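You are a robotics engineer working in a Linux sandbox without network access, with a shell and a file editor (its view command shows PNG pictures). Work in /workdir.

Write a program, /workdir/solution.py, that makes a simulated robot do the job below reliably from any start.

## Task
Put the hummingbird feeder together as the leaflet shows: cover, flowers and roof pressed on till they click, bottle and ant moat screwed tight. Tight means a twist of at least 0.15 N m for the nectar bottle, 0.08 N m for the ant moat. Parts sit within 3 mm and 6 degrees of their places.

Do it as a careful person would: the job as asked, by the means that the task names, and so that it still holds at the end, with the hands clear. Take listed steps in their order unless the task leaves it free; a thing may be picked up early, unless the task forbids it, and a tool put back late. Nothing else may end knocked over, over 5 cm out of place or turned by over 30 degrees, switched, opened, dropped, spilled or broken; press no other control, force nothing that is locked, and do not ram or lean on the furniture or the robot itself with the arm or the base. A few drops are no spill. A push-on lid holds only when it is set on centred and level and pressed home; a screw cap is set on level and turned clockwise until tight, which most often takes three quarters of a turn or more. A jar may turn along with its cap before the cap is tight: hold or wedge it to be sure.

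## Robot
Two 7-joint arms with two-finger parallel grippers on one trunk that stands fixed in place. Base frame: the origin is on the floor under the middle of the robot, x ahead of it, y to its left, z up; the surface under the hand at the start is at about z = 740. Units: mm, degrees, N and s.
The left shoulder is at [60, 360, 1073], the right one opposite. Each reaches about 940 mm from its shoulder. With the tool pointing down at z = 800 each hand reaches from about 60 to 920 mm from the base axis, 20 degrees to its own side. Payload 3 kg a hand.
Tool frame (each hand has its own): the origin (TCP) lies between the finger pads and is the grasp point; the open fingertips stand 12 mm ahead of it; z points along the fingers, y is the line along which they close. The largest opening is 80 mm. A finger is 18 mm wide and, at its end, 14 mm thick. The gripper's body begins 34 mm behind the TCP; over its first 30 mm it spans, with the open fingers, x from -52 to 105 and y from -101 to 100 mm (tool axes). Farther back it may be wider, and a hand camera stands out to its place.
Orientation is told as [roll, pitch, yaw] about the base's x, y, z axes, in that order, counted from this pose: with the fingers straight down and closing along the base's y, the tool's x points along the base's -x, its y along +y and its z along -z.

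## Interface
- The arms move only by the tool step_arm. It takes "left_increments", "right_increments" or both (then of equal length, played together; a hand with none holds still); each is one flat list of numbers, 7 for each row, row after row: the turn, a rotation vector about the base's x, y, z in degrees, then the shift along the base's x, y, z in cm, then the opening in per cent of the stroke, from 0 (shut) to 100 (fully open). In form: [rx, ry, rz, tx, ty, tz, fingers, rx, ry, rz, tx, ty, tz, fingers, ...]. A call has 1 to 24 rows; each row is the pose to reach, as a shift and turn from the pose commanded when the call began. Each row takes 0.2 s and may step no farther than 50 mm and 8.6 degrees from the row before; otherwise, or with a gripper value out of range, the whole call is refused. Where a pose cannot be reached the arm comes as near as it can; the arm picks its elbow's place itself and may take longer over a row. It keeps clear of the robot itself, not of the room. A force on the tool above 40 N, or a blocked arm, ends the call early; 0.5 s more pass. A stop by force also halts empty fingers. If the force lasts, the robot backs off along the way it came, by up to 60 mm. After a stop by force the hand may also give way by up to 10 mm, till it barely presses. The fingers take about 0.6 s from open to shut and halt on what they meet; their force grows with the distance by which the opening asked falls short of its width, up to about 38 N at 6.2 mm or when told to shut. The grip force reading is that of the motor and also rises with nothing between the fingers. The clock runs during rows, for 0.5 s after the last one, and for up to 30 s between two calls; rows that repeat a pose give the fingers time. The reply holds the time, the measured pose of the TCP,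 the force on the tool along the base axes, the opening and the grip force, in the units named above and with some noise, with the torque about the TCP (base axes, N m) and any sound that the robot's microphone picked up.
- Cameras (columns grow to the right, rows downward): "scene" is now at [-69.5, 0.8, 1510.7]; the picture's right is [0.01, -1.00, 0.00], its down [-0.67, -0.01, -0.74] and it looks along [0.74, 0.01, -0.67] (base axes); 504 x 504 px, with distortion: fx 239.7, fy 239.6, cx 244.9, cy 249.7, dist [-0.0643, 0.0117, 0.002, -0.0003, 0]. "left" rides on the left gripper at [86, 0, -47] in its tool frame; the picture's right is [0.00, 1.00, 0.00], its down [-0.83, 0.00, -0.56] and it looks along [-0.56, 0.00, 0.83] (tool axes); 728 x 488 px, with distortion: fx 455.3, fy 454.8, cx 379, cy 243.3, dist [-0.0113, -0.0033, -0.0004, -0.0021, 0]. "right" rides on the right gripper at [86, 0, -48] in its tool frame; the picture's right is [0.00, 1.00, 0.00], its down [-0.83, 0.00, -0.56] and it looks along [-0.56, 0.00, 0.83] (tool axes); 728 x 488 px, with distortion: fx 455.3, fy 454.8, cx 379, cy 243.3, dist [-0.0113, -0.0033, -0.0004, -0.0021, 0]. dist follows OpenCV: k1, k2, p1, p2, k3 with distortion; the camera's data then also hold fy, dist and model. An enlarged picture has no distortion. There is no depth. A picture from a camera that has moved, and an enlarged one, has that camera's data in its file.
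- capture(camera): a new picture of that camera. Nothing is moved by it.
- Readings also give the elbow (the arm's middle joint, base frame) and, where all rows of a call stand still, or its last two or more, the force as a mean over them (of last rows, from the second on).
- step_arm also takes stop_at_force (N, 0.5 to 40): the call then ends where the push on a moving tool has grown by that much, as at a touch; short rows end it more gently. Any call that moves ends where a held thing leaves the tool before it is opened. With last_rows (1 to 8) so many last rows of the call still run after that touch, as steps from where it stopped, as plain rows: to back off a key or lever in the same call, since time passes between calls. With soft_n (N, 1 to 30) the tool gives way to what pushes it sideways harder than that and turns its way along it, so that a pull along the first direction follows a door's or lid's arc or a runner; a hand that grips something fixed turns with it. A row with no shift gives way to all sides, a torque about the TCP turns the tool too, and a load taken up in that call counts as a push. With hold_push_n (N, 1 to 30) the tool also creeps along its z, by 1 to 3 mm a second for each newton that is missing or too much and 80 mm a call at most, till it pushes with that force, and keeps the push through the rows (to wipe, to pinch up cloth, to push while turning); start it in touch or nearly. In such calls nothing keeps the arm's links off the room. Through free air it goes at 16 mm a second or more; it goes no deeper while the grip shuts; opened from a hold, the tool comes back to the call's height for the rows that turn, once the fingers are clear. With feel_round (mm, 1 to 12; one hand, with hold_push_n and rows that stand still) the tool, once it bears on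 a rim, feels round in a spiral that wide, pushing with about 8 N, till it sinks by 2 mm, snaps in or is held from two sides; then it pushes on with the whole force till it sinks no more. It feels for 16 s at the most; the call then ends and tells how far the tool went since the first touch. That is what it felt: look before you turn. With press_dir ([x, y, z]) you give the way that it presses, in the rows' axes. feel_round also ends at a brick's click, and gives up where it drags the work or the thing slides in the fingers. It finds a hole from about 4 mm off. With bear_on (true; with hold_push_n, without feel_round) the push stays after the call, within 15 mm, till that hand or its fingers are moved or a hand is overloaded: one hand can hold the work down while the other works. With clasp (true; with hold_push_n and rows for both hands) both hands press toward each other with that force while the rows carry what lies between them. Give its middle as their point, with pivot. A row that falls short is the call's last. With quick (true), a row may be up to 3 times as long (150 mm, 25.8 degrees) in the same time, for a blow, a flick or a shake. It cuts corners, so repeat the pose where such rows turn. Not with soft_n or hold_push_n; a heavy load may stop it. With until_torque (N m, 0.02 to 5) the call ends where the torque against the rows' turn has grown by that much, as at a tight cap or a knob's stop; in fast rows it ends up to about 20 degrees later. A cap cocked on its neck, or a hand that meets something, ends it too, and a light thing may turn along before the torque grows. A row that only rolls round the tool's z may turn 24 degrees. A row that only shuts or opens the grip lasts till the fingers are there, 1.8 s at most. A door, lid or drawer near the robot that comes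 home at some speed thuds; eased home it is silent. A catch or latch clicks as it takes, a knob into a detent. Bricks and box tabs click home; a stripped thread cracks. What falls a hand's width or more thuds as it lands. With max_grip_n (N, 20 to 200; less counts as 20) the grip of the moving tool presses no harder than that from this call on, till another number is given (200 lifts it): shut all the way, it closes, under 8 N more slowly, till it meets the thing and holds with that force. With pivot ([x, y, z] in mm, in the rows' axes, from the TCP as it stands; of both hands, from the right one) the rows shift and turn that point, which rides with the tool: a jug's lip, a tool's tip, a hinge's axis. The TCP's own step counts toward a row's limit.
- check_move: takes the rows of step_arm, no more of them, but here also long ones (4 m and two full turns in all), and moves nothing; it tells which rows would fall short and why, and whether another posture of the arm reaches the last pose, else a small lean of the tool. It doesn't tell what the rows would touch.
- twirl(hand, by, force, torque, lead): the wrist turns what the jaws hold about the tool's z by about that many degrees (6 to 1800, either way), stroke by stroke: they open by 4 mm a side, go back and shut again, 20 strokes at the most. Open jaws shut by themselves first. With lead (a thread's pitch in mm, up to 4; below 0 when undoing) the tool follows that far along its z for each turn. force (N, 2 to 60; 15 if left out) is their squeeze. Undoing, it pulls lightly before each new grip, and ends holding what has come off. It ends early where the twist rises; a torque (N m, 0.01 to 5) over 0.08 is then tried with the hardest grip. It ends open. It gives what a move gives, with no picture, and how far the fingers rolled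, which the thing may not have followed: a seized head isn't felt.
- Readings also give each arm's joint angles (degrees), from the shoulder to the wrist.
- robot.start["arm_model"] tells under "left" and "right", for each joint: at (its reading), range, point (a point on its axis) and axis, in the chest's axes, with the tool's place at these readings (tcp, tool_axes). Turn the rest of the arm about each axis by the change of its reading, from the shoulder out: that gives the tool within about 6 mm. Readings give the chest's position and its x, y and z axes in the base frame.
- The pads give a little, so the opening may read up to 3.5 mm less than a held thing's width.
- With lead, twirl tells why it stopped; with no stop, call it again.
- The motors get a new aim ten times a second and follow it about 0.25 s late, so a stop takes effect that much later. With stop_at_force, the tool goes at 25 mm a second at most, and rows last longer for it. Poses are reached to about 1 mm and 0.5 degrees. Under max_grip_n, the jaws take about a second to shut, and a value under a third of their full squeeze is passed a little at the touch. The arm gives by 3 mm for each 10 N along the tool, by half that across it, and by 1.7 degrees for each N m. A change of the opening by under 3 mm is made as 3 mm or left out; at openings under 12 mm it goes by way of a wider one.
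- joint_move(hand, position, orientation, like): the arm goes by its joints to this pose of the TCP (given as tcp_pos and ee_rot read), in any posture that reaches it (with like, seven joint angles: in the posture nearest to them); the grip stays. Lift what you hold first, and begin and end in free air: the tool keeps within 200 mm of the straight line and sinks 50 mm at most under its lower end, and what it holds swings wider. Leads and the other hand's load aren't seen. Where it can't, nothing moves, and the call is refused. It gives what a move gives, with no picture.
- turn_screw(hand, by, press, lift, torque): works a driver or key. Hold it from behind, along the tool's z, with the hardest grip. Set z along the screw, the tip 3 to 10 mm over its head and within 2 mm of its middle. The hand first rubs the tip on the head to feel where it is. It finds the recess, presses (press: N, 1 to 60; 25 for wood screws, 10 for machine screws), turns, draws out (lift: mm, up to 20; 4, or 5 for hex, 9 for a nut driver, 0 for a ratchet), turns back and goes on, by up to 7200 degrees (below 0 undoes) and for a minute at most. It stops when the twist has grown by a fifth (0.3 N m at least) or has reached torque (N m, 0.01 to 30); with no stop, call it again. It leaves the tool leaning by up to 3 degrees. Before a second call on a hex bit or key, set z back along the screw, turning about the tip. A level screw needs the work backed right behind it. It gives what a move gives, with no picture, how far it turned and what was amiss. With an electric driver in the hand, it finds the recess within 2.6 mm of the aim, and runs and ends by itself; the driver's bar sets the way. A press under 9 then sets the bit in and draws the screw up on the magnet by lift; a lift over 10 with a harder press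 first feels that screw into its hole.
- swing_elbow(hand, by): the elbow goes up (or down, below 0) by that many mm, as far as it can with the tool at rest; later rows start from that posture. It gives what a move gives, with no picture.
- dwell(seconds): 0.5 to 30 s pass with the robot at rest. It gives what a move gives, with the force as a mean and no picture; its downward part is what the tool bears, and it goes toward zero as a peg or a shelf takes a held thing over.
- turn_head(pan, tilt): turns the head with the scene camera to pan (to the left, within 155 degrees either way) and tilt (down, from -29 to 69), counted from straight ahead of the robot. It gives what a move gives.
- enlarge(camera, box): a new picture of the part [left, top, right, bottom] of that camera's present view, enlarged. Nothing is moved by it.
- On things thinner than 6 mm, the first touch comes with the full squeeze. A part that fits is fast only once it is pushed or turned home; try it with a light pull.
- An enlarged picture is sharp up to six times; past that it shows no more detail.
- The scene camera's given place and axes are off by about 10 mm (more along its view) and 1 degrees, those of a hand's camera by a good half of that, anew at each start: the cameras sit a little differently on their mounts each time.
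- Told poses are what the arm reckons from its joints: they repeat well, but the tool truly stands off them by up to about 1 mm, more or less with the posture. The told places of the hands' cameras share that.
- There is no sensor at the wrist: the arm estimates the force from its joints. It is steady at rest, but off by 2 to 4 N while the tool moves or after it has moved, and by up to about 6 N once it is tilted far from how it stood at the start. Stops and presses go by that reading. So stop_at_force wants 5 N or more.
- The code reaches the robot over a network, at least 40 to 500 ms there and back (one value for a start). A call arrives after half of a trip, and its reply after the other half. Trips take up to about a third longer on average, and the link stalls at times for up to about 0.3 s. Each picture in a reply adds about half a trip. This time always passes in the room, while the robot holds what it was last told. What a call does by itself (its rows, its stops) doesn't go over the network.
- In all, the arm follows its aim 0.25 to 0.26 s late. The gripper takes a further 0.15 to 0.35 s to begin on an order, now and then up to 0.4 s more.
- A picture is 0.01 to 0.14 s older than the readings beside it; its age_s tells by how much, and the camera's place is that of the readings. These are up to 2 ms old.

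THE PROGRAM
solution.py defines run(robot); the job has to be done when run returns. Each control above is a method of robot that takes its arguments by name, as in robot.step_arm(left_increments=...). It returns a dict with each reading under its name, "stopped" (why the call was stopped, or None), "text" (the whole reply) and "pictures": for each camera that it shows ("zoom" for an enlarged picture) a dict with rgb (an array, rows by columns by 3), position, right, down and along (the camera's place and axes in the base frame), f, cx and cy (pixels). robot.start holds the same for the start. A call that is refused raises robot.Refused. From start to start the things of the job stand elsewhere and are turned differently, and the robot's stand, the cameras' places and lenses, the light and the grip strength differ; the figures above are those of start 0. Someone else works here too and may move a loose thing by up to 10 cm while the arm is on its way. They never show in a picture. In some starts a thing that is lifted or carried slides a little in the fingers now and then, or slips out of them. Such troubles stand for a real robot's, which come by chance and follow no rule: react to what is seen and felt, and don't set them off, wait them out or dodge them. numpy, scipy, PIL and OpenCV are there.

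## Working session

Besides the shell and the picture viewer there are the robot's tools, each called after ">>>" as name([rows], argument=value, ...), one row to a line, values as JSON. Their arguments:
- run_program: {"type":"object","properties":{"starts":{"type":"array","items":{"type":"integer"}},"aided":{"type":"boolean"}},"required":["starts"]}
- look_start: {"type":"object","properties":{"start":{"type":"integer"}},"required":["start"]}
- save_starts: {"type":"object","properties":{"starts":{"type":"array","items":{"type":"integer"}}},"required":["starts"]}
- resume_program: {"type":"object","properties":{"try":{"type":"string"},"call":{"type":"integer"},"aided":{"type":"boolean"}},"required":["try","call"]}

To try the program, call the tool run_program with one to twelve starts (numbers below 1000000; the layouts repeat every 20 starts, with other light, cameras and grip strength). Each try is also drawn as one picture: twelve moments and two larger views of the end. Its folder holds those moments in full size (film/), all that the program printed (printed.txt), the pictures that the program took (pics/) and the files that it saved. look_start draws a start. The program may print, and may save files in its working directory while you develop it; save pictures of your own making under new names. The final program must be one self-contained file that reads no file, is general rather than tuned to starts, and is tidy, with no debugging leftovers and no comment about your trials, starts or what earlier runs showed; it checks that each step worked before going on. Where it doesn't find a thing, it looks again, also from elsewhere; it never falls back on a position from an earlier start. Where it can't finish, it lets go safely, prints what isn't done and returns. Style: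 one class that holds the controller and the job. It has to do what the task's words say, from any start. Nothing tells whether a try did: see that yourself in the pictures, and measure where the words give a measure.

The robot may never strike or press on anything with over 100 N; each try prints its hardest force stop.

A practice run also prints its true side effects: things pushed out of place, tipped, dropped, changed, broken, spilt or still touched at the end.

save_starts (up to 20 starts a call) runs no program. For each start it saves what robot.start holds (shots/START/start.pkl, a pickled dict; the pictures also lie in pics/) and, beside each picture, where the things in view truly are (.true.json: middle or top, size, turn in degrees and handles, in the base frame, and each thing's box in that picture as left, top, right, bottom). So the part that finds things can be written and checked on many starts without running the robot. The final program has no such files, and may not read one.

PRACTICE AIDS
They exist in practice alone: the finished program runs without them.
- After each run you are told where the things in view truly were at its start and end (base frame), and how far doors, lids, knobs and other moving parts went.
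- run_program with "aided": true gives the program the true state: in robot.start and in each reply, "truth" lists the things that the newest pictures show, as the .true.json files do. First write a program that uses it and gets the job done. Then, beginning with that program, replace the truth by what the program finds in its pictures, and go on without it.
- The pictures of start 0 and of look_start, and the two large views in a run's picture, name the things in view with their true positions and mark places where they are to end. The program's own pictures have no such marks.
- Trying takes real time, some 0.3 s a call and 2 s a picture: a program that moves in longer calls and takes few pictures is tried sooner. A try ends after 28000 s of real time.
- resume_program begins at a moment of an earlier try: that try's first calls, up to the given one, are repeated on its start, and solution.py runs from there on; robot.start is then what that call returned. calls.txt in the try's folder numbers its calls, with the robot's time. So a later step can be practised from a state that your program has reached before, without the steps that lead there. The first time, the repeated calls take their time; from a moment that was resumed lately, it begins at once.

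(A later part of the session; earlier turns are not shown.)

```bash
cd /workdir && cat src/a_geom.py src/b_shapes.py src/d_plan.py
```

```text
"""Put the hummingbird feeder together with two arms and their hand cameras.

Lengths are in mm and angles in degrees. A pose is a 4 x 4 matrix in the base
frame; a part's own frame has its origin under its foot and z along its axis.
"""
from copy import copy
from itertools import product
from types import SimpleNamespace

import cv2
import numpy as np
from scipy.spatial import cKDTree
from scipy.spatial.transform import Rotation

# ------------------------------------------------------------------ geometry

UP = np.array([0.0, 0.0, 1.0])
POINT_DOWN = np.diag([-1.0, 1.0, -1.0, 1.0])
TABLE = 740.0
SHOULDER = {"left": np.array([60.0, 360.0, 1073.0]), "right": np.array([60.0, -360.0, 1073.0])}
MIDDLE_TWIST = {"left": -45.0, "right": 45.0}


def pose(place=(0, 0, 0), turn=(0, 0, 0)):
    """The pose with this origin and this rotation vector."""
    result = np.eye(4)
    result[:3, :3] = Rotation.from_rotvec(turn, degrees=True).as_matrix()
    result[:3, 3] = place
    return result


def spin(angle):
    return pose(turn=(0, 0, angle))


def rise(height):
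    return pose((0, 0, height))


def tool_pose(place, yaw=0.0, lean=(0, 0, 0)):
    return pose(place, lean) @ spin(yaw) @ POINT_DOWN


def inverse(frame):
    return np.linalg.inv(frame)


def swivelled(frame, turn):
    """The frame turned about its own origin by this rotation vector in base axes."""
    return pose(frame[:3, 3], turn) @ pose(-frame[:3, 3]) @ frame


def carried(frame, points):
    return np.asarray(points, float) @ frame[:3, :3].T + frame[:3, 3]


def length(vectors):
    return np.linalg.norm(vectors, axis=-1)


def unit(vectors):
    return vectors / np.maximum(length(vectors), 1e-9)[..., None]


def wrapped(angle, period=360.0):
    return (angle + period / 2) % period - period / 2


def bearing(vector):
    return np.degrees(np.arctan2(vector[1], vector[0]))


def lean_of(axis):
    """The shortest turn that takes the vertical to this axis."""
    return unit(np.cross(UP, axis)) * np.degrees(np.arccos(np.clip(axis[2], -1, 1)))


def tilt_of(frame):
    return np.degrees(np.arccos(np.clip(frame[2, 2], -1, 1)))


def turn_between(first, second):
    return Rotation.from_matrix(second[:3, :3] @ first[:3, :3].T).as_rotvec(degrees=True)


def around(radius, count, height=0.0):
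    angles = np.linspace(0, 2 * np.pi, count, endpoint=False)
    return np.c_[radius * np.cos(angles), radius * np.sin(angles), np.full(count, height)]


# -------------------------------------------------------------------- shapes

GRAIN = 4  # cells per mm in the cross-section of a turned solid


def turned(outline, colour, centre=(0, 0, 0)):
    """A solid of revolution from its (radius, height) outline, given anticlockwise."""
    outline = np.array(outline, float)
    section = np.zeros(np.ceil((outline.max(0)[::-1] + 3) * GRAIN).astype(int), np.uint8)
    corners = outline + [0, 1] - [2, 0] * (outline[:, :1] == 0)
    cv2.fillPoly(section, [np.round(corners * GRAIN * 16).astype(np.int32)], 1, shift=4)
    section = cv2.erode(section, np.ones((3, 3), np.uint8)) > 0
    heart = UP * (outline[:, 1].min() + outline[:, 1].max()) / 2
    return SimpleNamespace(outline=outline, colour=colour, centre=np.array(centre, float),
                           section=section, heart=heart + centre,
                           radius=length(outline - heart[1:]).max())


def tube(inner, outer, bottom, top):
    return [(inner, bottom), (outer, bottom), (outer, top), (inner, top)]


def within(solid, points):
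    local = points - solid.centre
    rows, columns = solid.section.shape
    row = np.clip((local[..., 2] + 1) * GRAIN + 0.5, 0, rows - 1).astype(int)
    column = np.minimum(np.hypot(local[..., 0], local[..., 1]) * GRAIN + 0.5, columns - 1)
    return solid.section[row, column.astype(int)]


def panel(low, high, colour=None):
    """A rectangle between two opposite corners, with one side along y; bare edges if no colour."""
    corners = [low, (low[0], high[1], low[2]), high, (high[0], low[1], high[2])]
    return SimpleNamespace(corners=np.array(corners, float), colour=colour)


def spaced(start, end, spacing):
    count = max(1, round(length(end - start) / spacing))
    return start + np.outer((np.arange(count) + 0.5) / count, end - start)


def shape(solids, spacing, panels=(), lines=(), period=None, extras=()):
    """A thing made of turned solids, panels and straight edges, sampled for matching."""
    edges, tangents, skin, colours = [], [], [], []
    lines = list(lines)
    for solid in solids:
        merged = [other for other in solids if other is not solid and other.colour == solid.colour]
        for (r0, z0), (r1, z1) in zip(solid.outline, np.roll(solid.outline, -1, 0)):
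            if r0 > 0:
                ring = around(r0, max(10, int(2 * np.pi * r0 / spacing)), z0)
                for other in merged:
                    for step in (-0.6, 0.6):
                        ring = ring[~within(other, ring + solid.centre + step * UP)]
                edges.append(ring + solid.centre)
                tangents.append(unit(np.cross(UP, ring)))
            bands = round(np.hypot(r1 - r0, z1 - z0) / (2 * spacing) + 0.2) if r0 + r1 else 0
            for share in (np.arange(bands) + 0.5) / max(bands, 1):
                radius, height = r0 + share * (r1 - r0), z0 + share * (z1 - z0)
                ring = around(radius, max(3, int(np.pi * radius / spacing)), height)
                skin.append(ring + solid.centre)
                colours += [solid.colour] * len(ring)
    for flat in panels:
        lines += zip(flat.corners, np.roll(flat.corners, -1, 0))
        first, second, _, last = flat.corners
        for point in spaced(first, last, 2 * spacing) if flat.colour else ():
            skin.append(spaced(point, point + second - first, 2 * spacing))
            colours += [flat.colour] * len(skin[-1])
    for start, end in lines:
        edges.append(spaced(start, end, min(spacing, length(end - start) / 10)))
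        tangents.append(np.tile(unit(end - start), (len(edges[-1]), 1)))
    bulk = np.vstack([*edges, *skin, *extras])
    edges = np.vstack(edges)
    centre = UP * edges[:, 2].max() / 2
    return SimpleNamespace(solids=solids, spacing=spacing, period=period, edges=edges,
                           tangents=np.vstack(tangents), skin=np.vstack(skin), bulk=bulk,
                           colours=np.array(colours), centre=centre, height=bulk[:, 2].max(),
                           radius=length(edges - centre).max(), girth=length(edges[:, :2]).max())


PORTS = around(39.5, 5)
PLATE = turned([(0, 0), (52.5, 0), (52.5, 5.8), (57.5, 5.8), (57.5, 11), (53.7, 14.1), (19.4, 14.1),
                (19.4, 36), (15.8, 36), (14.5, 34.7), (14.5, 15), (0, 15)], "red")
BOSS = [(4.8, 14.1), (9, 14.1), (9, 17), (6, 17), (4.8, 15.8)]
STEM = [(0, 0), (3.2, 0), (4.4, 1.2), (4.4, 9), (7.8, 9), (10.4, 12.4), (0, 12.4)], "yellow"
HEAD = tube(0, 14.3, 12.4, 19.6), "yellow"
EYE = [(0, 19.6), (5.9, 19.6), (5.1, 22.6), (1.55, 24.3), (0, 24.3)], "white"
COVERS = [  # by the number of flowers that are in
    shape([PLATE] + [turned(BOSS, "red", port) for port in PORTS[count:]]
          + [turned(*solid, port + 8 * UP) for port in PORTS[:count] for solid in (HEAD, EYE)],
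          3, period=360 if count % 5 else 72) for count in range(6)]
SPOKES = [carried(spin(72 * k), [(64, side, 5.5), (79.5, side, 5.5)])
          for k in range(5) for side in (-2.8, 2.8)]
SOCKETS = [(-82, 112, 0), (-76, 56, 0), (-82, 0, 0), (-76, -56, 0), (-82, -112, 0)]
TRAY = [panel((-125, -150, 10.5), (125, 150, 10.5)), panel((-121, -146, 11), (121, 146, 11))]
FLOOR = panel((-119, -144, 4), (119, 144, 4), "grey")
SHAPES = {
    "basin": shape([turned([(0, 0), (64, 0), (64, 10.3), (55.6, 10.3), (55.3, 33.7),
                            (53.4, 33.7), (53.4, 4), (0, 4)], "red")], 4),
    "ring": shape([turned([(80.5, 0), (87.7, 0), (87.7, 11), (82.1, 11), (80.5, 9.4)], "black"),
                   turned([(56.9, 0), (62.8, 0), (62.8, 8), (58, 8), (56.9, 6.9)], "black")],
                  5, lines=SPOKES, period=72),
    "cover": COVERS[0],
    "flower": shape([turned(*STEM), turned(*EYE)]
                    + [turned(tube(0, 7.5, 12.4, 19.6), "yellow", petal)
                       for petal in around(7.3, 5)], 1.3, period=72),
    "washer": shape([turned(tube(7.2, 13.56, 0, 5.2), "white")], 1.5),
    "bottle": shape([turned([(0, 0), (13, 0), (13, 22), *[(28, z) for z in (42, 56, 76, 96, 125)],
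                             (26, 128), (0, 128)], "teal")], 3),
    "roof": shape([turned([(0, 0), (31.85, 0), (31.85, 12.2), (12.85, 20.2), (12.85, 33.7),
                           (3, 33.7), (3, 46), (0, 46)], "copper")], 2.5),
    "moat": shape([turned([(0, 0), (12, 0), (12, 16), (24.85, 16), (24.85, 40), (21.85, 40),
                           (21.85, 19.5), (4, 19.5), (4, 44), (0, 44)], "red")], 2.5,
                  extras=[around(10, 12, 53), around(5, 8, 62)]),
    "flower tray": shape([turned(tube(5.3, 10.5, 4, 18.6), "brown", socket) for socket in SOCKETS]
                         + [turned(tube(14, 20, 4, 22), "brown", (60, -35, 0)),
                            turned(tube(13, 19, 4, 19), "brown", (0, -105, 0))],
                         4, [*TRAY, FLOOR], period=360),
    "perch tray": shape([], 4, [*TRAY, FLOOR, panel((-95, -110, 12), (-45, -90, 12), "brown"),
                                panel((-94, 11, 12), (94, 19, 12), "brown"),
                                panel((-94, 71, 12), (94, 79, 12), "brown")], period=360),
    "leaflet": shape([], 8, [panel((0, -211, 0), (132, 211, 266), "grey")], period=120),
}


# ------------------------------------------------------------------ planning


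def facts(**values):
    defaults = dict(base=None, seat=0.0, rim=0.0, depths=(0,), tilts=(0,), leans=(), stand=4.0,
                    count=1, squeeze=0.0, hides=False)
    return SimpleNamespace(**{**defaults, **values})


# base, seat: the part that it goes on, and its height on that part when home.
# entry, touch: its heights over the seat where it is clear, and where it comes to rest.
# grip, rim, depths: where the pads take it. width, openings, squeeze: the jaws' gaps for that.
# tilts, leans: how it can lie as a rule, and after a fall. stand: about how far over the table.
# hides: whether it hides its base from above. pitch, push: its thread, and the push to tighten it.
PARTS = {
    "basin": facts(entry=12, touch=0, grip=28, rim=54.4, width=2.2, openings=(26,), stand=0,
                   leans=(7, 14)),
    "ring": facts(base="basin", seat=10.5, entry=23.5, touch=0, grip=13, rim=85, depths=(0, 3),
                  width=6.8, openings=(13.5,), stand=9, leans=(5, 10, 16)),
    "cover": facts(base="basin", seat=28, entry=6, touch=1.3, grip=27, depths=(2.5,), width=38.8,
                   openings=(56, 48), leans=(7, 14, 22), hides=True),
    "bottle": facts(base="cover", seat=19, entry=21, touch=9, grip=110, depths=(3,), width=55.6,
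                    openings=(74, 66), tilts=(0, 90), leans=(83, 97, 180), pitch=3, push=20),
    "roof": facts(base="bottle", seat=118, entry=10, touch=1.3, grip=28, depths=(5.5, 8), width=25.7,
                  openings=(44, 35), tilts=(0, 130), leans=(12, 24, 118, 142), hides=True),
    "moat": facts(base="roof", seat=34, entry=12, touch=3, grip=28, depths=(8,), width=49.7,
                  openings=(66, 58), tilts=(0, 51, 90), leans=(12, 38, 64, 77, 105), pitch=1, push=12),
    "washer": facts(base="cover", seat=14.5, entry=32, touch=20, grip=13.8, width=22.5,
                    openings=(42,), squeeze=22.5, stand=9, leans=(14, 28)),
    "flower": facts(base="cover", seat=8, entry=9, touch=1, grip=15.4, depths=(4, 6, 8, 10), count=5,
                    width=28.6, openings=(40, 35), tilts=(0, 49, 90, 155), leans=(22, 70, 120, 180)),
}
FURNISHINGS = {"leaflet": facts(stand=0), "flower tray": facts(), "perch tray": facts()}
THINGS = {**PARTS, **FURNISHINGS}


def nearer_hand(place):
    return min(SHOULDER, key=lambda hand: length(place - SHOULDER[hand]))


def easy_yaw(hand, place):
    """The yaw at which the wrist is in the middle of its travel."""
    return bearing(place - SHOULDER[hand]) + MIDDLE_TWIST[hand]


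def wrist_of(tool):
    return carried(tool, (0, 0, -210))


def slant_of(tool):
    return tilt_of(tool @ POINT_DOWN)


def twist_of(hand, tool):
    yaw = bearing(uprighted(tool @ POINT_DOWN)[:3, 0])
    return wrapped(yaw - easy_yaw(hand, wrist_of(tool)))


def stretch_of(hand, tool):
    x, y, z = (wrist_of(tool) - SHOULDER[hand]) @ tool[:3, :3]
    return np.hypot(z, np.hypot(x, y) - 88)


def reachable(hand, tool):
    slant = slant_of(tool)
    return slant < 52 and 275 < stretch_of(hand, tool) < 700 and abs(twist_of(hand, tool)) < 135 - slant


def outward_of(hand, tool):
    return unit((tool[:3, 3] - SHOULDER[hand]) * [1, 1, 0])


def strained(hand, tool, force):
    """The pose to command so that the tool keeps its place and bears straight down with this force.

    The loaded arm gives outward as well as upward, which would lever the work sideways.
    """
    reach = (tool[:3, 3] - SHOULDER[hand]) * [1, 1, 0] / 620
    give = 0.12 * reach + (0.3 + 0.25 * reach @ reach) * UP
    return pose(-force * give) @ swivelled(tool, 0.033 * force * np.cross(UP, reach))


def glide(hand, start, end, step=45.0):
    """Eased poses from start to end, turning the way that the wrist can go."""
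    first, last = (np.r_[tool[:3, 3], lean_of(-tool[:3, 2]),
                         easy_yaw(hand, wrist_of(tool)) + twist_of(hand, tool)]
                   for tool in (start, end))
    change = last - first
    rows = max(length(change[:3]) / step, (length(change[3:6]) + abs(change[6])) / 8)
    if length(change) < 0.05:
        return []
    shares = np.cumsum([1, 1] if rows < 1 else [0.3, 0.7, *[1] * int(rows - 1), 0.7, 0.3])
    return [tool_pose(values[:3], values[6], values[3:6])
            for values in first + np.outer(shares / shares[-1], change)]


def hand_boxes(opening, load=None):
    """Boxes in the tool frame round the hand, its cameras, its fingers and what it holds."""
    boxes = [((-32, -103, -115), (32, 103, -34)), ((-53, -50, -88), (-28, 50, -46)),
             ((30, -20, -102), (112, 20, -46)), ((-46, -46, -160), (46, 90, -108)),
             ((-110, -110, -320), (110, 110, -150))]
    for x, inner, outer, back, front in ((9, 0, 14.5, -7, 12.5), (10, 3, 21, -16, -7),
                                         (11, 3, 28, -34, -16)):
        boxes += [((-x, side * (opening / 2 + inner), back), (x, side * (opening / 2 + outer), front))
                  for side in (-1, 1)]
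    if load is not None:
        boxes.append((load.min(0), load.max(0)))
    boxes = np.array(boxes, float)
    return boxes.mean(1), abs(boxes[:, 1] - boxes[:, 0]) / 2


def clearance(tool, boxes, points, most=30.0):
    """The least gap from the boxes to these points and to the table, told up to most."""
    centres, halves = boxes
    bottom = tool[2, 3] + (centres @ tool[2, :3] - halves @ abs(tool[2, :3])).min()
    local = (points[points[:, 2] > bottom - most] - tool[:3, 3]) @ tool[:3, :3]
    excess = abs(local[length(local[:, :2]) < 260, None] - centres) - halves
    gaps = length(np.maximum(excess, 0)) + np.minimum(excess.max(2), 0)
    return min(gaps.min(initial=most), bottom - TABLE)


def tightness(gap):
    """The cost of working with so little room."""
    return np.inf if gap < -6 else 0.4 * max(5 - gap, 0) ** 2 + 20 * max(-gap, 0)


def grips(thing):
    """The tool's poses in the part's frame for taking hold of it, each with a cost."""
    part = PARTS[thing.kind]
    if tilt_of(thing.pose) < 8:
        angles, pitches = np.arange(0, 360, 9 if part.rim else 18), [0]
    else:
        skews = np.add.outer([0, 180], [0, -12, 12, -24, 24]).ravel()
        angles, pitches = bearing(thing.pose[2]) + skews, range(-174, 180, 6)
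    for angle, pitch, depth, side in product(angles, pitches, part.depths, {part.rim, -part.rim}):
        grip = spin(angle) @ pose((0, side, part.grip), (0, pitch, 0)) @ rise(depth) @ POINT_DOWN
        slant = slant_of(thing.pose @ grip)
        across_petals = thing.kind == "flower" and abs(wrapped(angle, 36)) < 9
        if slant < 50:
            yield grip, (0.7 * (depth - part.depths[0]) + (slant ** 2 + pitch ** 2) / 250
                         + 1.5 * across_petals)


def placing(hand, kind, grip, seat, points, near=None):
    """The best turn about the seat's axis for setting a part on with this grip, and its cost."""
    part = PARTS[kind]
    boxes = hand_boxes(part.width + 9)
    choices = []
    for turn in range(0, 360, 6):
        tool = seat @ spin(turn) @ rise(part.touch + 2) @ grip
        if reachable(hand, tool) and reachable(hand, rise(part.entry + 50) @ tool):
            cost = abs(twist_of(hand, tool)) / 100
            choices.append((cost + (0 if near is None else length(turn_between(near, tool)) / 30),
                            turn, tool))
    best = SimpleNamespace(cost=np.inf)
    for cost, turn, tool in sorted(choices, key=lambda choice: choice[0]):
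        if cost < best.cost:
            cost += tightness(clearance(tool, boxes, points, 5))
        if cost < best.cost:
            best = SimpleNamespace(cost=cost, tool=seat @ spin(turn) @ grip)
    return best
```

```bash
cd /workdir && cat src/c_vision.py; cat dev/debug.py; cat dev/e14.py
```

```text
# -------------------------------------------------------------------- vision


def body(kind, frame):
    return SimpleNamespace(kind=kind, shape=SHAPES[kind], pose=frame, merit=0.0, fitted=False)


def placed(thing, frame):
    return SimpleNamespace(**{**vars(thing), "pose": frame})


def middle(thing):
    return carried(thing.pose, thing.shape.centre)


def lowest(thing):
    return carried(thing.pose, thing.shape.edges)[:, 2].min()


def ramp(values, low, high):
    return np.clip((values - low) / (high - low), 0, 1)


def colour_maps(rgb):
    """For each colour of the kit, how well each pixel agrees with it (0 to 1)."""
    smooth = cv2.GaussianBlur(rgb.astype(np.float32) / 255, (0, 0), 1.0)
    hue, saturation, value = cv2.split(cv2.cvtColor(smooth, cv2.COLOR_RGB2HSV))

    pallor = smooth.min(2)
    contrast = pallor / (cv2.blur(pallor, (81, 81)) + 0.01)

    def near(wanted, width, slope):
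        return ramp(abs(wrapped(hue - wanted)), width + slope, width)

    return {
        "red": near(358, 12, 5) * ramp(saturation, 0.35, 0.5),
        "yellow": near(46, 12, 5) * ramp(saturation, 0.4, 0.55),
        "teal": near(167, 35, 20) * ramp(saturation, 0.08, 0.18),
        "copper": near(20, 7, 6) * ramp(saturation, 0.42, 0.56),
        "brown": near(30, 15, 10) * ramp(saturation, 0.12, 0.25),
        "white": ramp(saturation, 0.5, 0.3) * ramp(contrast, 1.0, 1.2),
        "grey": ramp(saturation - 0.15 * near(230, 50, 30), 0.25, 0.15) * ramp(value, 0.15, 0.28),
        "black": ramp(saturation, 0.4, 0.25) * ramp(value, 0.75, 0.4),
    }


def told_pose(picture):
    camera = np.eye(4)
    camera[:3] = np.column_stack([picture[key] for key in ("right", "down", "along", "position")])
    return camera


def make_view(picture, tool, mount, opening):
    """A picture made ready for matching; mount is the camera's pose in the tool frame."""
    image = cv2.GaussianBlur(np.sqrt(picture["rgb"].astype(np.float32) / 255), (0, 0), 0.9)
    dx, dy = (cv2.Sobel(image, -1, *order, scale=1 / 8) for order in ((1, 0), (0, 1)))
    direction = np.dstack([(dx * dx - dy * dy).sum(2), 2 * (dx * dy).sum(2)])
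    strength = length(direction)[..., None]
    view = SimpleNamespace(
        camera=tool @ mount, image=image, focal=picture["f"],
        centre=np.array([picture["cx"], picture["cy"]]), colours=colour_maps(picture["rgb"]),
        directions=direction / (strength + 0.015 ** 2), free=np.zeros(image.shape[:2], np.uint8))
    view.free[4:-4, 4:-4] = 1
    for side in (-1, 1):
        for outline in ([(0, 13), (16, 13), (17, -8), (0, -8)],
                        [(2, -8), (17, -8), (30, -26), (30, -40), (2, -40)]):
            corners = [(x, side * (opening / 2 + y - 0.5), z) for y, z in outline for x in (-11, 11)]
            blank(view.free, view, carried(tool, corners))
    return view


def blank(image, view, points):
    """Clear the part of the image that these points span."""
    pixels = np.clip(project(view, points)[0], -9999, 9999)
    cv2.fillConvexPoly(image, cv2.convexHull(pixels.astype(np.int32)), 0)


def project(view, points):
    """The pixels of these points, and how many pixels a mm covers there."""
    local = (points - view.camera[:3, 3]) @ view.camera[:3, :3]
    scale = view.focal / np.maximum(local[..., 2], 1.0)
    return local[..., :2] * scale[..., None] + view.centre, scale


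def sample(image, pixels, mode=cv2.INTER_LINEAR):
    count = pixels.size // 2
    grid = np.zeros((count // 256 + 1, 256, 2), np.float32)
    grid.reshape(-1, 2)[:count] = np.clip(pixels.reshape(-1, 2), -9999, 9999)
    values = cv2.remap(image, grid, None, mode, borderMode=cv2.BORDER_CONSTANT)
    return values.reshape(-1, *image.shape[2:])[:count].reshape(pixels.shape[:-1] + image.shape[2:])


def hidden(points, eye, things):
    """Which points are screened from the eye by these things."""
    screened = np.zeros(len(points), bool)
    for thing in things:
        back = inverse(thing.pose)
        starts = carried(back, points)
        rays = unit(carried(back, eye) - starts)
        for solid in thing.shape.solids:
            offsets = solid.heart - starts
            nearest = (offsets * rays).sum(1)
            half = np.sqrt(np.maximum(solid.radius ** 2 - length(offsets) ** 2 + nearest ** 2, 0))
            meets = np.flatnonzero((half > 0) & (nearest + half > 0.6) & ~screened)
            if len(meets):
                steps = np.linspace(np.maximum(nearest - half, 0.6)[meets], (nearest + half)[meets],
                                    int(np.clip(2 * solid.radius, 20, 120)), axis=1)
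                path = starts[meets, None] + rays[meets, None] * steps[..., None]
                screened[meets] = within(solid, path).any(1)
    return screened


def contour(thing, view, others=()):
    """The thing's edges and flanks that the camera can see: points and tangents."""
    eye = view.camera[:3, 3]
    points, tangents = [thing.shape.edges], [thing.shape.tangents]
    for solid in thing.shape.solids:
        x, y, z = carried(inverse(thing.pose), eye) - solid.centre
        for (r0, z0), (r1, z1) in zip(solid.outline, np.roll(solid.outline, -1, 0)):
            count = int(np.hypot(r1 - r0, z1 - z0) / thing.shape.spacing)
            if z1 <= z0 or count < 2:
                continue
            cosine = (r0 + (r1 - r0) / (z1 - z0) * (z - z0)) / max(np.hypot(x, y), 1e-6)
            for side in (-1, 1) if abs(cosine) < 1 else ():
                angle = np.arctan2(y, x) + side * np.arccos(cosine)
                ends = [(r * np.cos(angle), r * np.sin(angle), h) for r, h in ((r0, z0), (r1, z1))]
                points.append(np.linspace(*ends, count + 2)[1:-1] + solid.centre)
                tangents.append(np.tile(unit(np.subtract(*ends)), (count, 1)))
    points = carried(thing.pose, np.vstack(points))
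    seen = ~hidden(points, eye, [thing, *others])
    return points[seen], np.vstack(tangents)[seen] @ thing.pose[:3, :3].T


def skin(thing, view, others=()):
    """Points of the thing's surface that the camera can see, and their colours."""
    points = carried(thing.pose, thing.shape.skin)
    seen = ~hidden(points, view.camera[:3, 3], [thing, *others])
    return points[seen], thing.shape.colours[seen]


def normals_of(view, points, tangents):
    along = unit(project(view, points + 0.1 * tangents)[0] - project(view, points)[0])
    return np.stack([along[..., 1], -along[..., 0]], -1)


def match_edges(view, points, tangents, reach):
    """For each contour point, the offset across it to the picture's edge, and a weight."""
    pixels, scale = project(view, points)
    normals = normals_of(view, points, tangents)
    window = np.maximum(reach * scale, 2.0)
    steps = np.linspace(-1.2, 1.2, 37)
    across = pixels[:, None] + normals[:, None] * np.outer(window, steps)[..., None]
    beside = normals[:, None, ::-1] * [-1.2, 1.2]
    profile = sum(sample(view.image, across + k * beside) for k in (-1, 0, 1)) / 3
    slope = length(profile[:, 2:] - profile[:, :-2]) / (window * (steps[2] - steps[0]))[:, None]
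    peaks = (slope[:, 1:-1] >= slope[:, 2:]) & (slope[:, 1:-1] > slope[:, :-2])
    best = (peaks * slope[:, 1:-1] * np.exp(-steps[2:-2] ** 2)).argmax(1)
    rows = np.arange(len(points))
    before, peak, after = (slope[rows, best + k] for k in range(3))
    shift = np.clip(0.5 * (before - after) / (before - 2 * peak + after - 1e-9), -1, 1)
    offsets = (steps[best + 2] + shift * (steps[1] - steps[0])) * window
    found = pixels + normals * offsets[:, None]
    doubled = np.c_[normals[:, 0] ** 2 - normals[:, 1] ** 2, 2 * normals.prod(1)]
    aligned = (unit(sample(view.directions, found)) * doubled).sum(1)
    free = sample(view.free, pixels, cv2.INTER_NEAREST) * sample(view.free, found, cv2.INTER_NEAREST)
    weights = peaks[rows, best] * ramp(peak, 0.003, 0.025) * ramp(aligned, 0.3, 0.8) * free
    return SimpleNamespace(points=points, pixels=pixels, scale=scale, normals=normals,
                           offsets=offsets, weights=weights, free=free > 0)


def fit(thing, views, slack, others=(), axes=None, reach=2.5, shifts=None):
    """Lay the thing's contour on the edges in the views.

    slack is how far it may be from its present pose: three shifts and three turns, about its
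    middle or in the given frame. Given the shifts at which each view shows the thing, the camera's pose on its
    hand is adjusted to explain them, and that correction is returned.
    """
    axes, centre = (np.eye(3), middle(thing)) if axes is None else (axes[:3, :3], axes[:3, 3])
    mount_slack = np.array([4, 4, 7, 0.7, 0.7, 0.7]) * (1e-4 if shifts is None else 1)
    spread = np.r_[slack, mount_slack, [0.3] * 3 * len(views)]
    start, cameras = thing.pose, [view.camera for view in views]
    state = np.zeros(len(spread))
    state[12:] = 0 if shifts is None else np.ravel(shifts)
    for window in reach * np.array([1, 0.7, 0.5, 0.35, 0.25, 0.2, 0.2]):
        matrix, vector = np.diag(spread ** -2.0), -state / spread ** 2
        for k, view in enumerate(views):
            points, tangents = contour(thing, view, others)
            if len(points) < 8:
                continue
            own = slice(12 + 3 * k, 15 + 3 * k)
            found = match_edges(view, points + state[own], tangents, window)
            turn, eye = view.camera[:3, :3], view.camera[:3, 3]
            depthwise = -((found.pixels - view.centre) * found.normals).sum(1) / view.focal
            pull = np.c_[found.normals, depthwise] @ turn.T
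            rows = np.zeros((len(points), len(state)))
            rows[:, :3], rows[:, own], rows[:, 6:9] = pull @ axes, pull, -pull @ turn
            rows[:, 3:6] = np.radians(np.cross(points - centre - axes @ state[:3], pull)) @ axes
            rows[:, 9:12] = -np.radians(np.cross(points - eye, pull)) @ turn
            rows *= found.scale[:, None]
            tolerance = np.maximum(0.4 * window * found.scale, 0.6)
            weights = found.weights / (1 + (found.offsets / tolerance) ** 2)
            weights *= min(1, 60 / max(found.weights.sum(), 1)) / 0.5 ** 2
            matrix += rows.T @ (rows * weights[:, None])
            vector += rows.T @ (weights * found.offsets)
        state += np.linalg.solve(matrix, vector)
        thing.pose = pose(centre + axes @ state[:3], axes @ state[3:6]) @ pose(-centre) @ start
        for view, camera in zip(views, cameras):
            view.camera = camera @ pose(state[6:9], state[9:12])
    return pose(state[6:9], state[9:12])


def merit(thing, view, others=()):
    """How well the view bears the thing out by its edges and colours, from 0 to 1."""
    points, tangents = contour(thing, view, others)
    spots, colours = skin(thing, view, others)
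    if len(points) < 8 or len(spots) < 4:
        return 0.0
    found = match_edges(view, points, tangents, 0.6)
    pixels = project(view, spots)[0]
    free = sample(view.free, pixels, cv2.INTER_NEAREST) > 0
    close = ramp(abs(found.offsets) / np.maximum(0.5 * found.scale, 1.2), 1.5, 0.7)
    matching = sum((sample(view.colours[name], pixels) * (colours == name))[free].sum()
                   for name in set(colours))
    borne_out = (np.sqrt(found.weights) * close).sum() / (found.free.sum() + 0.02 * len(points) + 3)
    return borne_out * np.sqrt(matching / (free.sum() + 1))


def exposure(thing, view, others=()):
    """The share of the thing's contour that is in the picture and not behind others."""
    points = contour(thing, view)[0]
    free = sample(view.free, project(view, points)[0], cv2.INTER_NEAREST) > 0
    return np.sum(~hidden(points[free], view.camera[:3, 3], others)) / max(len(points), 1)


def distinct(thing, view, others):
    """Whether the thing is not mostly behind others, nor a patch of yellow or a thin white line."""
    halo = project(view, middle(thing) + around(1.7 * thing.shape.radius, 24))[0]
    facing = abs(unit(middle(thing) - view.camera[:3, 3]) @ thing.pose[:3, 2])
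    return (exposure(thing, view, others) > 0.4 * exposure(thing, view)
            and (thing.kind != "washer" or facing > 0.5)
            and sample(view.colours["yellow"], halo).mean() < 0.6)


def resting(kind, tilt, heading, level):
    """The pose of a part that rests on this level, tipped by tilt, its middle over the origin."""
    frame = spin(heading) @ pose(turn=(0, -tilt, 0))
    frame[:2, 3] = -carried(frame, SHAPES[kind].centre)[:2]
    frame[2, 3] = level - carried(frame, SHAPES[kind].edges)[:, 2].min()
    return frame


def turns_of(model):
    """Turns about the shape's own axis that cover the ways it can look."""
    step = np.clip(200 / model.radius, 4, 18)
    return np.arange(-model.period / 2, model.period / 2, step) if model.period else [0]


def rests(kind, level, tilts):
    """The ways in which a part can rest on a level with these tilts."""
    model = SHAPES[kind]
    frames = []
    for tilt in tilts:
        swing = model.radius * np.sin(np.radians(tilt))
        headings = np.arange(0, 360, min(15, 600 / swing)) if tilt % 180 else turns_of(model)
        frames += [resting(kind, tilt, heading, level) for heading in headings]
    return frames


def disc(radius, step):
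    line = step * np.arange(-(radius // step), radius // step + 1)
    grid = np.stack(np.meshgrid(line, line, [0.0]), -1).reshape(-1, 3)
    return grid[length(grid) <= radius]


def thinned(count, most):
    return np.unique(np.linspace(0, count - 1, min(count, most)).astype(int))


def scan(model, view, frames, shifts, step, others=()):
    """Try each frame at each shift; gives scores by frame and shift."""
    anchor = shifts.mean(0)
    blur = max(0.4 * step * project(view, frames[0][:3, 3] + anchor)[1], 0.6)
    field = cv2.GaussianBlur(view.directions * view.free[..., None], (0, 0), blur)
    field *= 1 / max(np.percentile(length(field[::3, ::3]), 99), 0.1)
    scores = np.zeros((len(frames), len(shifts)))
    for score, frame in zip(scores, frames):
        thing = placed(model, pose(anchor) @ frame)
        points, tangents = contour(thing, view, others)
        spots, colours = skin(thing, view, others)
        if len(points) < 8 or len(spots) < 4:
            continue
        tint, seen = 0.0, 4.0
        for k in thinned(len(spots), 36):
            pixels = project(view, spots[k] - anchor + shifts)[0][None]
            free = sample(view.free, pixels, cv2.INTER_NEAREST)[0]
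            tint, seen = tint + free * sample(view.colours[colours[k]], pixels)[0], seen + free
        tint /= seen
        likely = np.argsort(-tint)[:max(150, 9000 // len(frames))]
        likely = likely[tint[likely] >= 0.4 * tint.max()]
        chosen = thinned(len(points), 180)
        moved = points[chosen, None] - anchor + shifts[likely]
        normals = normals_of(view, moved, tangents[chosen, None])
        pixels = project(view, moved)[0]
        doubled = np.stack([normals[..., 0] ** 2 - normals[..., 1] ** 2, 2 * normals.prod(-1)], -1)
        seen = sample(view.free, pixels, cv2.INTER_NEAREST).sum(0) + 0.15 * len(chosen)
        score[likely] = (sample(field, pixels) * doubled).sum((0, 2)) / seen * (0.3 + tint[likely])
< truncated lines 307-409 >
..._', 'time', 'chest', 'head', 'left joints', 'right joints', 'stops so', 'truth'))]
        if o or extra or len(kw[h + '_increments']) == 7 or (self.work and self.work.fitted and self.grip is not None and len(kw[h + '_increments']) > 30):
            _log('ARM', h, o, r[h + '_tcp_pos'], r[h + '_ee_rot'], 'F', r[h + '_wrist_force'], 'M', r[h + '_moment'], 'w', r[h + '_grip_width'], [e.replace('the force on the tool changed by as much as was asked; the commanded pose now lies on the row\'s line, as far along as the tool got', 'touch') for e in extra])
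        j = r[h + '_joint angles']
        if abs(j[6] + 45) > 152 or abs(j[4]) > 150 or j[5] < -20 or j[5] > 168 or j[3] > 168: _log('JOINTS', j)
    return r
FeederAssembly.call = _call2
_look = FeederAssembly.look
def _look2(self):
    v = _look(self); _S.n += 1; pic = _S.reply['pictures']['zoom']
    _S.view = v, pic['rgb'], _S.n
    _pickle.dump(dict(pic={**pic, 'rgb': cv2.imencode('.png', pic['rgb'])[1]}, tool=self.tool(), width=self.readings[self.hand + '_grip_width'], truth=_S.truth, state=_state(self)), open('v/%03d.pkl' % _S.n, 'wb'))
    _log('LOOK', _S.n, self.hand, self.tool()[:3, 3], 'tw%.0f sl%.0f' % (twist_of(self.hand, self.tool()), slant_of(self.tool())), 'j7', self.readings[self.hand + '_joint angles'][6], 'cpu%.0f' % (_time.process_time() - _S.t0))
    return v
FeederAssembly.look = _look2
def _wrap(name, after=None, before=None):
    f = getattr(FeederAssembly, name)
    def g(self, *a, **k):
        if before: before(self, *a)
        _S.depth += 1
        try: r = f(self, *a, **k)
        except Exception as e:
            if not getattr(e, 'logged', 0): _log('RAISE', name, repr(e)); e.logged = 1
            if not isinstance(e, RuntimeError): _tb.print_exc(file=_LOG)
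            raise
        finally: _S.depth -= 1
        if after: after(self, r, *a)
        return r
    setattr(FeederAssembly, name, g)
def _step(s, step, *a):
    _log('=====', step.__name__, *a); _pickle.dump(_state(s), open('v/state_c%d.pkl' % _S.calls, 'wb'))
_wrap('carry_out', before=_step)
_wrap('observe', lambda s, r, t, *a: _log('observe', r, _desc(t)))
_wrap('discover', lambda s, r, *a: [_log('new', _desc(t)) for t in s.things if id(t) not in _S.old], lambda s, *a: setattr(_S, 'old', [id(t) for t in s.things]))
_wrap('calibrate', lambda s, r, t: _log('mount', s.mounts[s.hand][:3, 3], _desc(t)))
_wrap('locate_feeder', lambda s, r, k, *a: _log('feeder', r, _desc(s.fitted(k)), 'merit %.2f' % _S.last.merit))
_wrap('locate_held', lambda s, r, *a: _log('held', r, 'm%.2f' % _S.last.merit, _desc(s.work), 'change', (_S.g @ inverse(s.grip))[:3, 3], turn_between(np.eye(4), _S.g @ inverse(s.grip))), lambda s, *a: setattr(_S, 'g', s.grip) or setattr(_S, 'g', s.grip))
_wrap('plan_pick', lambda s, r, *a: _log('plan', r.hand, _desc(r.thing), 'cost%.1f open%.0f slant%.0f pitch%.0f gz%.1f tw%.0f' % (r.cost, r.opening, slant_of(r.tool), slant_of(r.grip), r.grip[2, 3], twist_of(r.hand, r.tool))))
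_wrap('measure', lambda s, r, *a: _log('measure', r, (_S.last.pose - s.seat(s.work.kind))[:3, 3], _desc(_S.last)))
_wrap('free_spot', lambda s, r, *a: _log('site', r))
_wrap('forget', lambda s, r, t: _log('FORGET', _desc(t)))
_wrap('deliver', lambda s, r, *a: _log('delivered', _desc(s.work), 'over seat', (s.work.pose - s.seat(s.work.kind))[:3, 3]))
for _n in ('inspect', 'hover', 'fetch', 'put_down', 'recover', 'search', 'click', 'move', 'take_hold'): _wrap(_n)
_wrap('bear', lambda s, r, rest, f: _log('bear', f, 'd', (s.tool() - rest)[:3, 3], 'F', _S.reply[s.hand + '_wrist_force'], 'M', _S.reply[s.hand + '_moment'], _S.reply.get('heard') or ''))
_wrap('search_feeder', lambda s, r, k, t: _log('search_feeder', [_desc(t) for t in s.things if t.kind == k]))
_recognise = recognise
def recognise(*a, **k):
    _S.last = _recognise(*a, **k); return _S.last
def run(robot):
    if 'RESUME' in globals(): robot.start['pictures'] = {h: dict(rgb=np.zeros((488, 728, 3)), right=(1, 0, 0), down=(0, 1, 0), along=(0, 0, 1), position=(0, 0, 0)) for h in SHOULDER}
    j = _S.job = FeederAssembly(robot)
    try: RESUME
    except NameError: j.run()
    else:
        st = RESUME
        for k, v in st.items():
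            if k not in ('things', 'leads'): setattr(j, k, v)
        for key in ('things', 'leads'):
            for d in st[key]:
                t = body(d['kind'], d['pose']); t.fitted = d['fitted']; t.merit = d['merit']; getattr(j, key).append(t)
                if t.kind == 'cover': t.shape = COVERS[j.flowers]
                if d['work']: j.work = t
        skip = [sum(t.fitted and t is not j.work for t in j.things) + j.flowers]
        _co = j.carry_out
        def co(step, *a):
            skip[0] -= 1
            return True if skip[0] >= 0 else _co(step, *a)
        j.carry_out = co
        j.run()
    finally: _flush()

def run(robot):
    np.set_printoptions(suppress=True, precision=1)
    robot.start['pictures'] = {h: dict(rgb=np.zeros((488, 728, 3)), right=(1, 0, 0), down=(0, 1, 0), along=(0, 0, 1), position=(0, 0, 0)) for h in SHOULDER}
    j = FeederAssembly(robot); j.hand = h = 'left'; j.opening[h] = 0.0
    rest = j.tool(); rest[:2, 3] += (0.3, -0.1); j.aim[h] = strained(h, rest, 16)
    call = j.call
    def c(control, **kw):
        r = call(control, **kw); j.r = r; return r
    j.call = c
    def show(tag):
        r = j.r; t = r.get('truth'); t = t['things'] if isinstance(t, dict) else t
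        print(tag, r[h + '_tcp_pos'], r[h + '_wrist_force'], r.get('heard') or '', [(o['name'].split()[-1][:4], o['foot_top_z'][0]) for o in t or () if o['name'].split()[-1] in ('basin', 'cover', 'bottle', 'roof')])
    def bear(f): j.bear(rest, f); show('bear %d' % f)
    def lifttest():
        bear(0); base = j.aim[h].copy()
        j.play([rise(z) @ base for z in (1, 2, 3, 4, 5, 6)]); show('lift')
        j.play([rise(z) @ base for z in (5, 4, 3, 2, 1, 0)]); show('down')
    j.call('enlarge', camera=h, box=[0, 0, 728, 488])
    if MODE == 'P':
        bear(0); j.jaws(35); home = j.aim[h].copy(); j.lift(19); j.jaws(11)
        j.move(pose((*OFF, 0)) @ j.aim[h]); j.feel(rise(-10) @ j.aim[h], 2); show('touch')
        rest[:] = j.aim[h]
        for f in PRESSES[:7]:
            if 'snap' not in j.sounds:
                rest[:2, 3] += DRIFT; bear(f)
        bear(0); j.lift(6); j.jaws(35); j.move(rise(-1.3) @ home, step=5); j.jaws(0); rest[:] = j.aim[h]
        lifttest()
    if MODE == 'R':
        rest[:2, 3] += OFF
        bear(20); bear(0); base = j.aim[h].copy()
        j.play([rise(z) @ base for z in np.linspace(0, H, 8)[1:]]); show('up')
        j.move(pose((*BACK, 0)) @ j.aim[h])
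        j.feel(rise(-H - 2) @ j.aim[h], 2); show('touch'); rest[:] = j.aim[h]
        for f in PRESSES[:8]: bear(f)
        lifttest()
    if MODE == 'D':
        rest[:2, 3] += OFF
        bear(20); bear(0); home = j.aim[h].copy(); j.jaws(35); j.lift(70); j.jaws(0)
        out = np.array([np.cos(np.radians(65)), np.sin(np.radians(65)), 0]); axis = out * np.sin(np.radians(35)) + UP * np.cos(np.radians(35))
        tip = np.array([470.5, 180, 782]) + 44 * out
        tool = tool_pose(tip + 12.4 * axis + 5.2 * UP, -115, lean_of(axis))
        j.move(pose(70 * out + 200 * UP) @ tool, pose(70 * out + 40 * UP) @ tool, rise(12) @ tool); show('above')
        j.feel(rise(-6) @ tool, 2); show('touch'); rest[:] = j.aim[h]
        for f in PRESSES[:8]: bear(f)
        bear(0); j.opening[h] = 0; j.move(rise(12) @ tool, pose(70 * out + 40 * UP) @ tool, pose(70 * out + 200 * UP) @ tool)
        j.jaws(44); j.move(rise(70) @ home); j.move(pose((-1, .5, 0)) @ home, step=10); j.jaws(0); rest[:] = j.aim[h]
        lifttest()
    if MODE == 'L':
        bear(20); bear(0); j.jaws(35); j.jaws(0); j.sounds = ''
        for f in (6, 10, 13, 16, 20, 24, 28):
            j.aim[h] = j.tool(); rest[:] = j.aim[h]; j.bear(rest, f)
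            for d in ((3, 0), (0, 3), (-3, 0), (0, -3), (0, 0)):
                j.play([strained(h, pose((*d, 0)) @ rest, f)] * 2)
                if 'pop' in j.sounds or d in ((3, 0), (-3, 0)): show('f%d %s M%s' % (f, d, j.r[h + '_moment']))
                if 'pop' in j.sounds: return
            j.bear(rest, 0); j.jaws(35); j.jaws(0)
```

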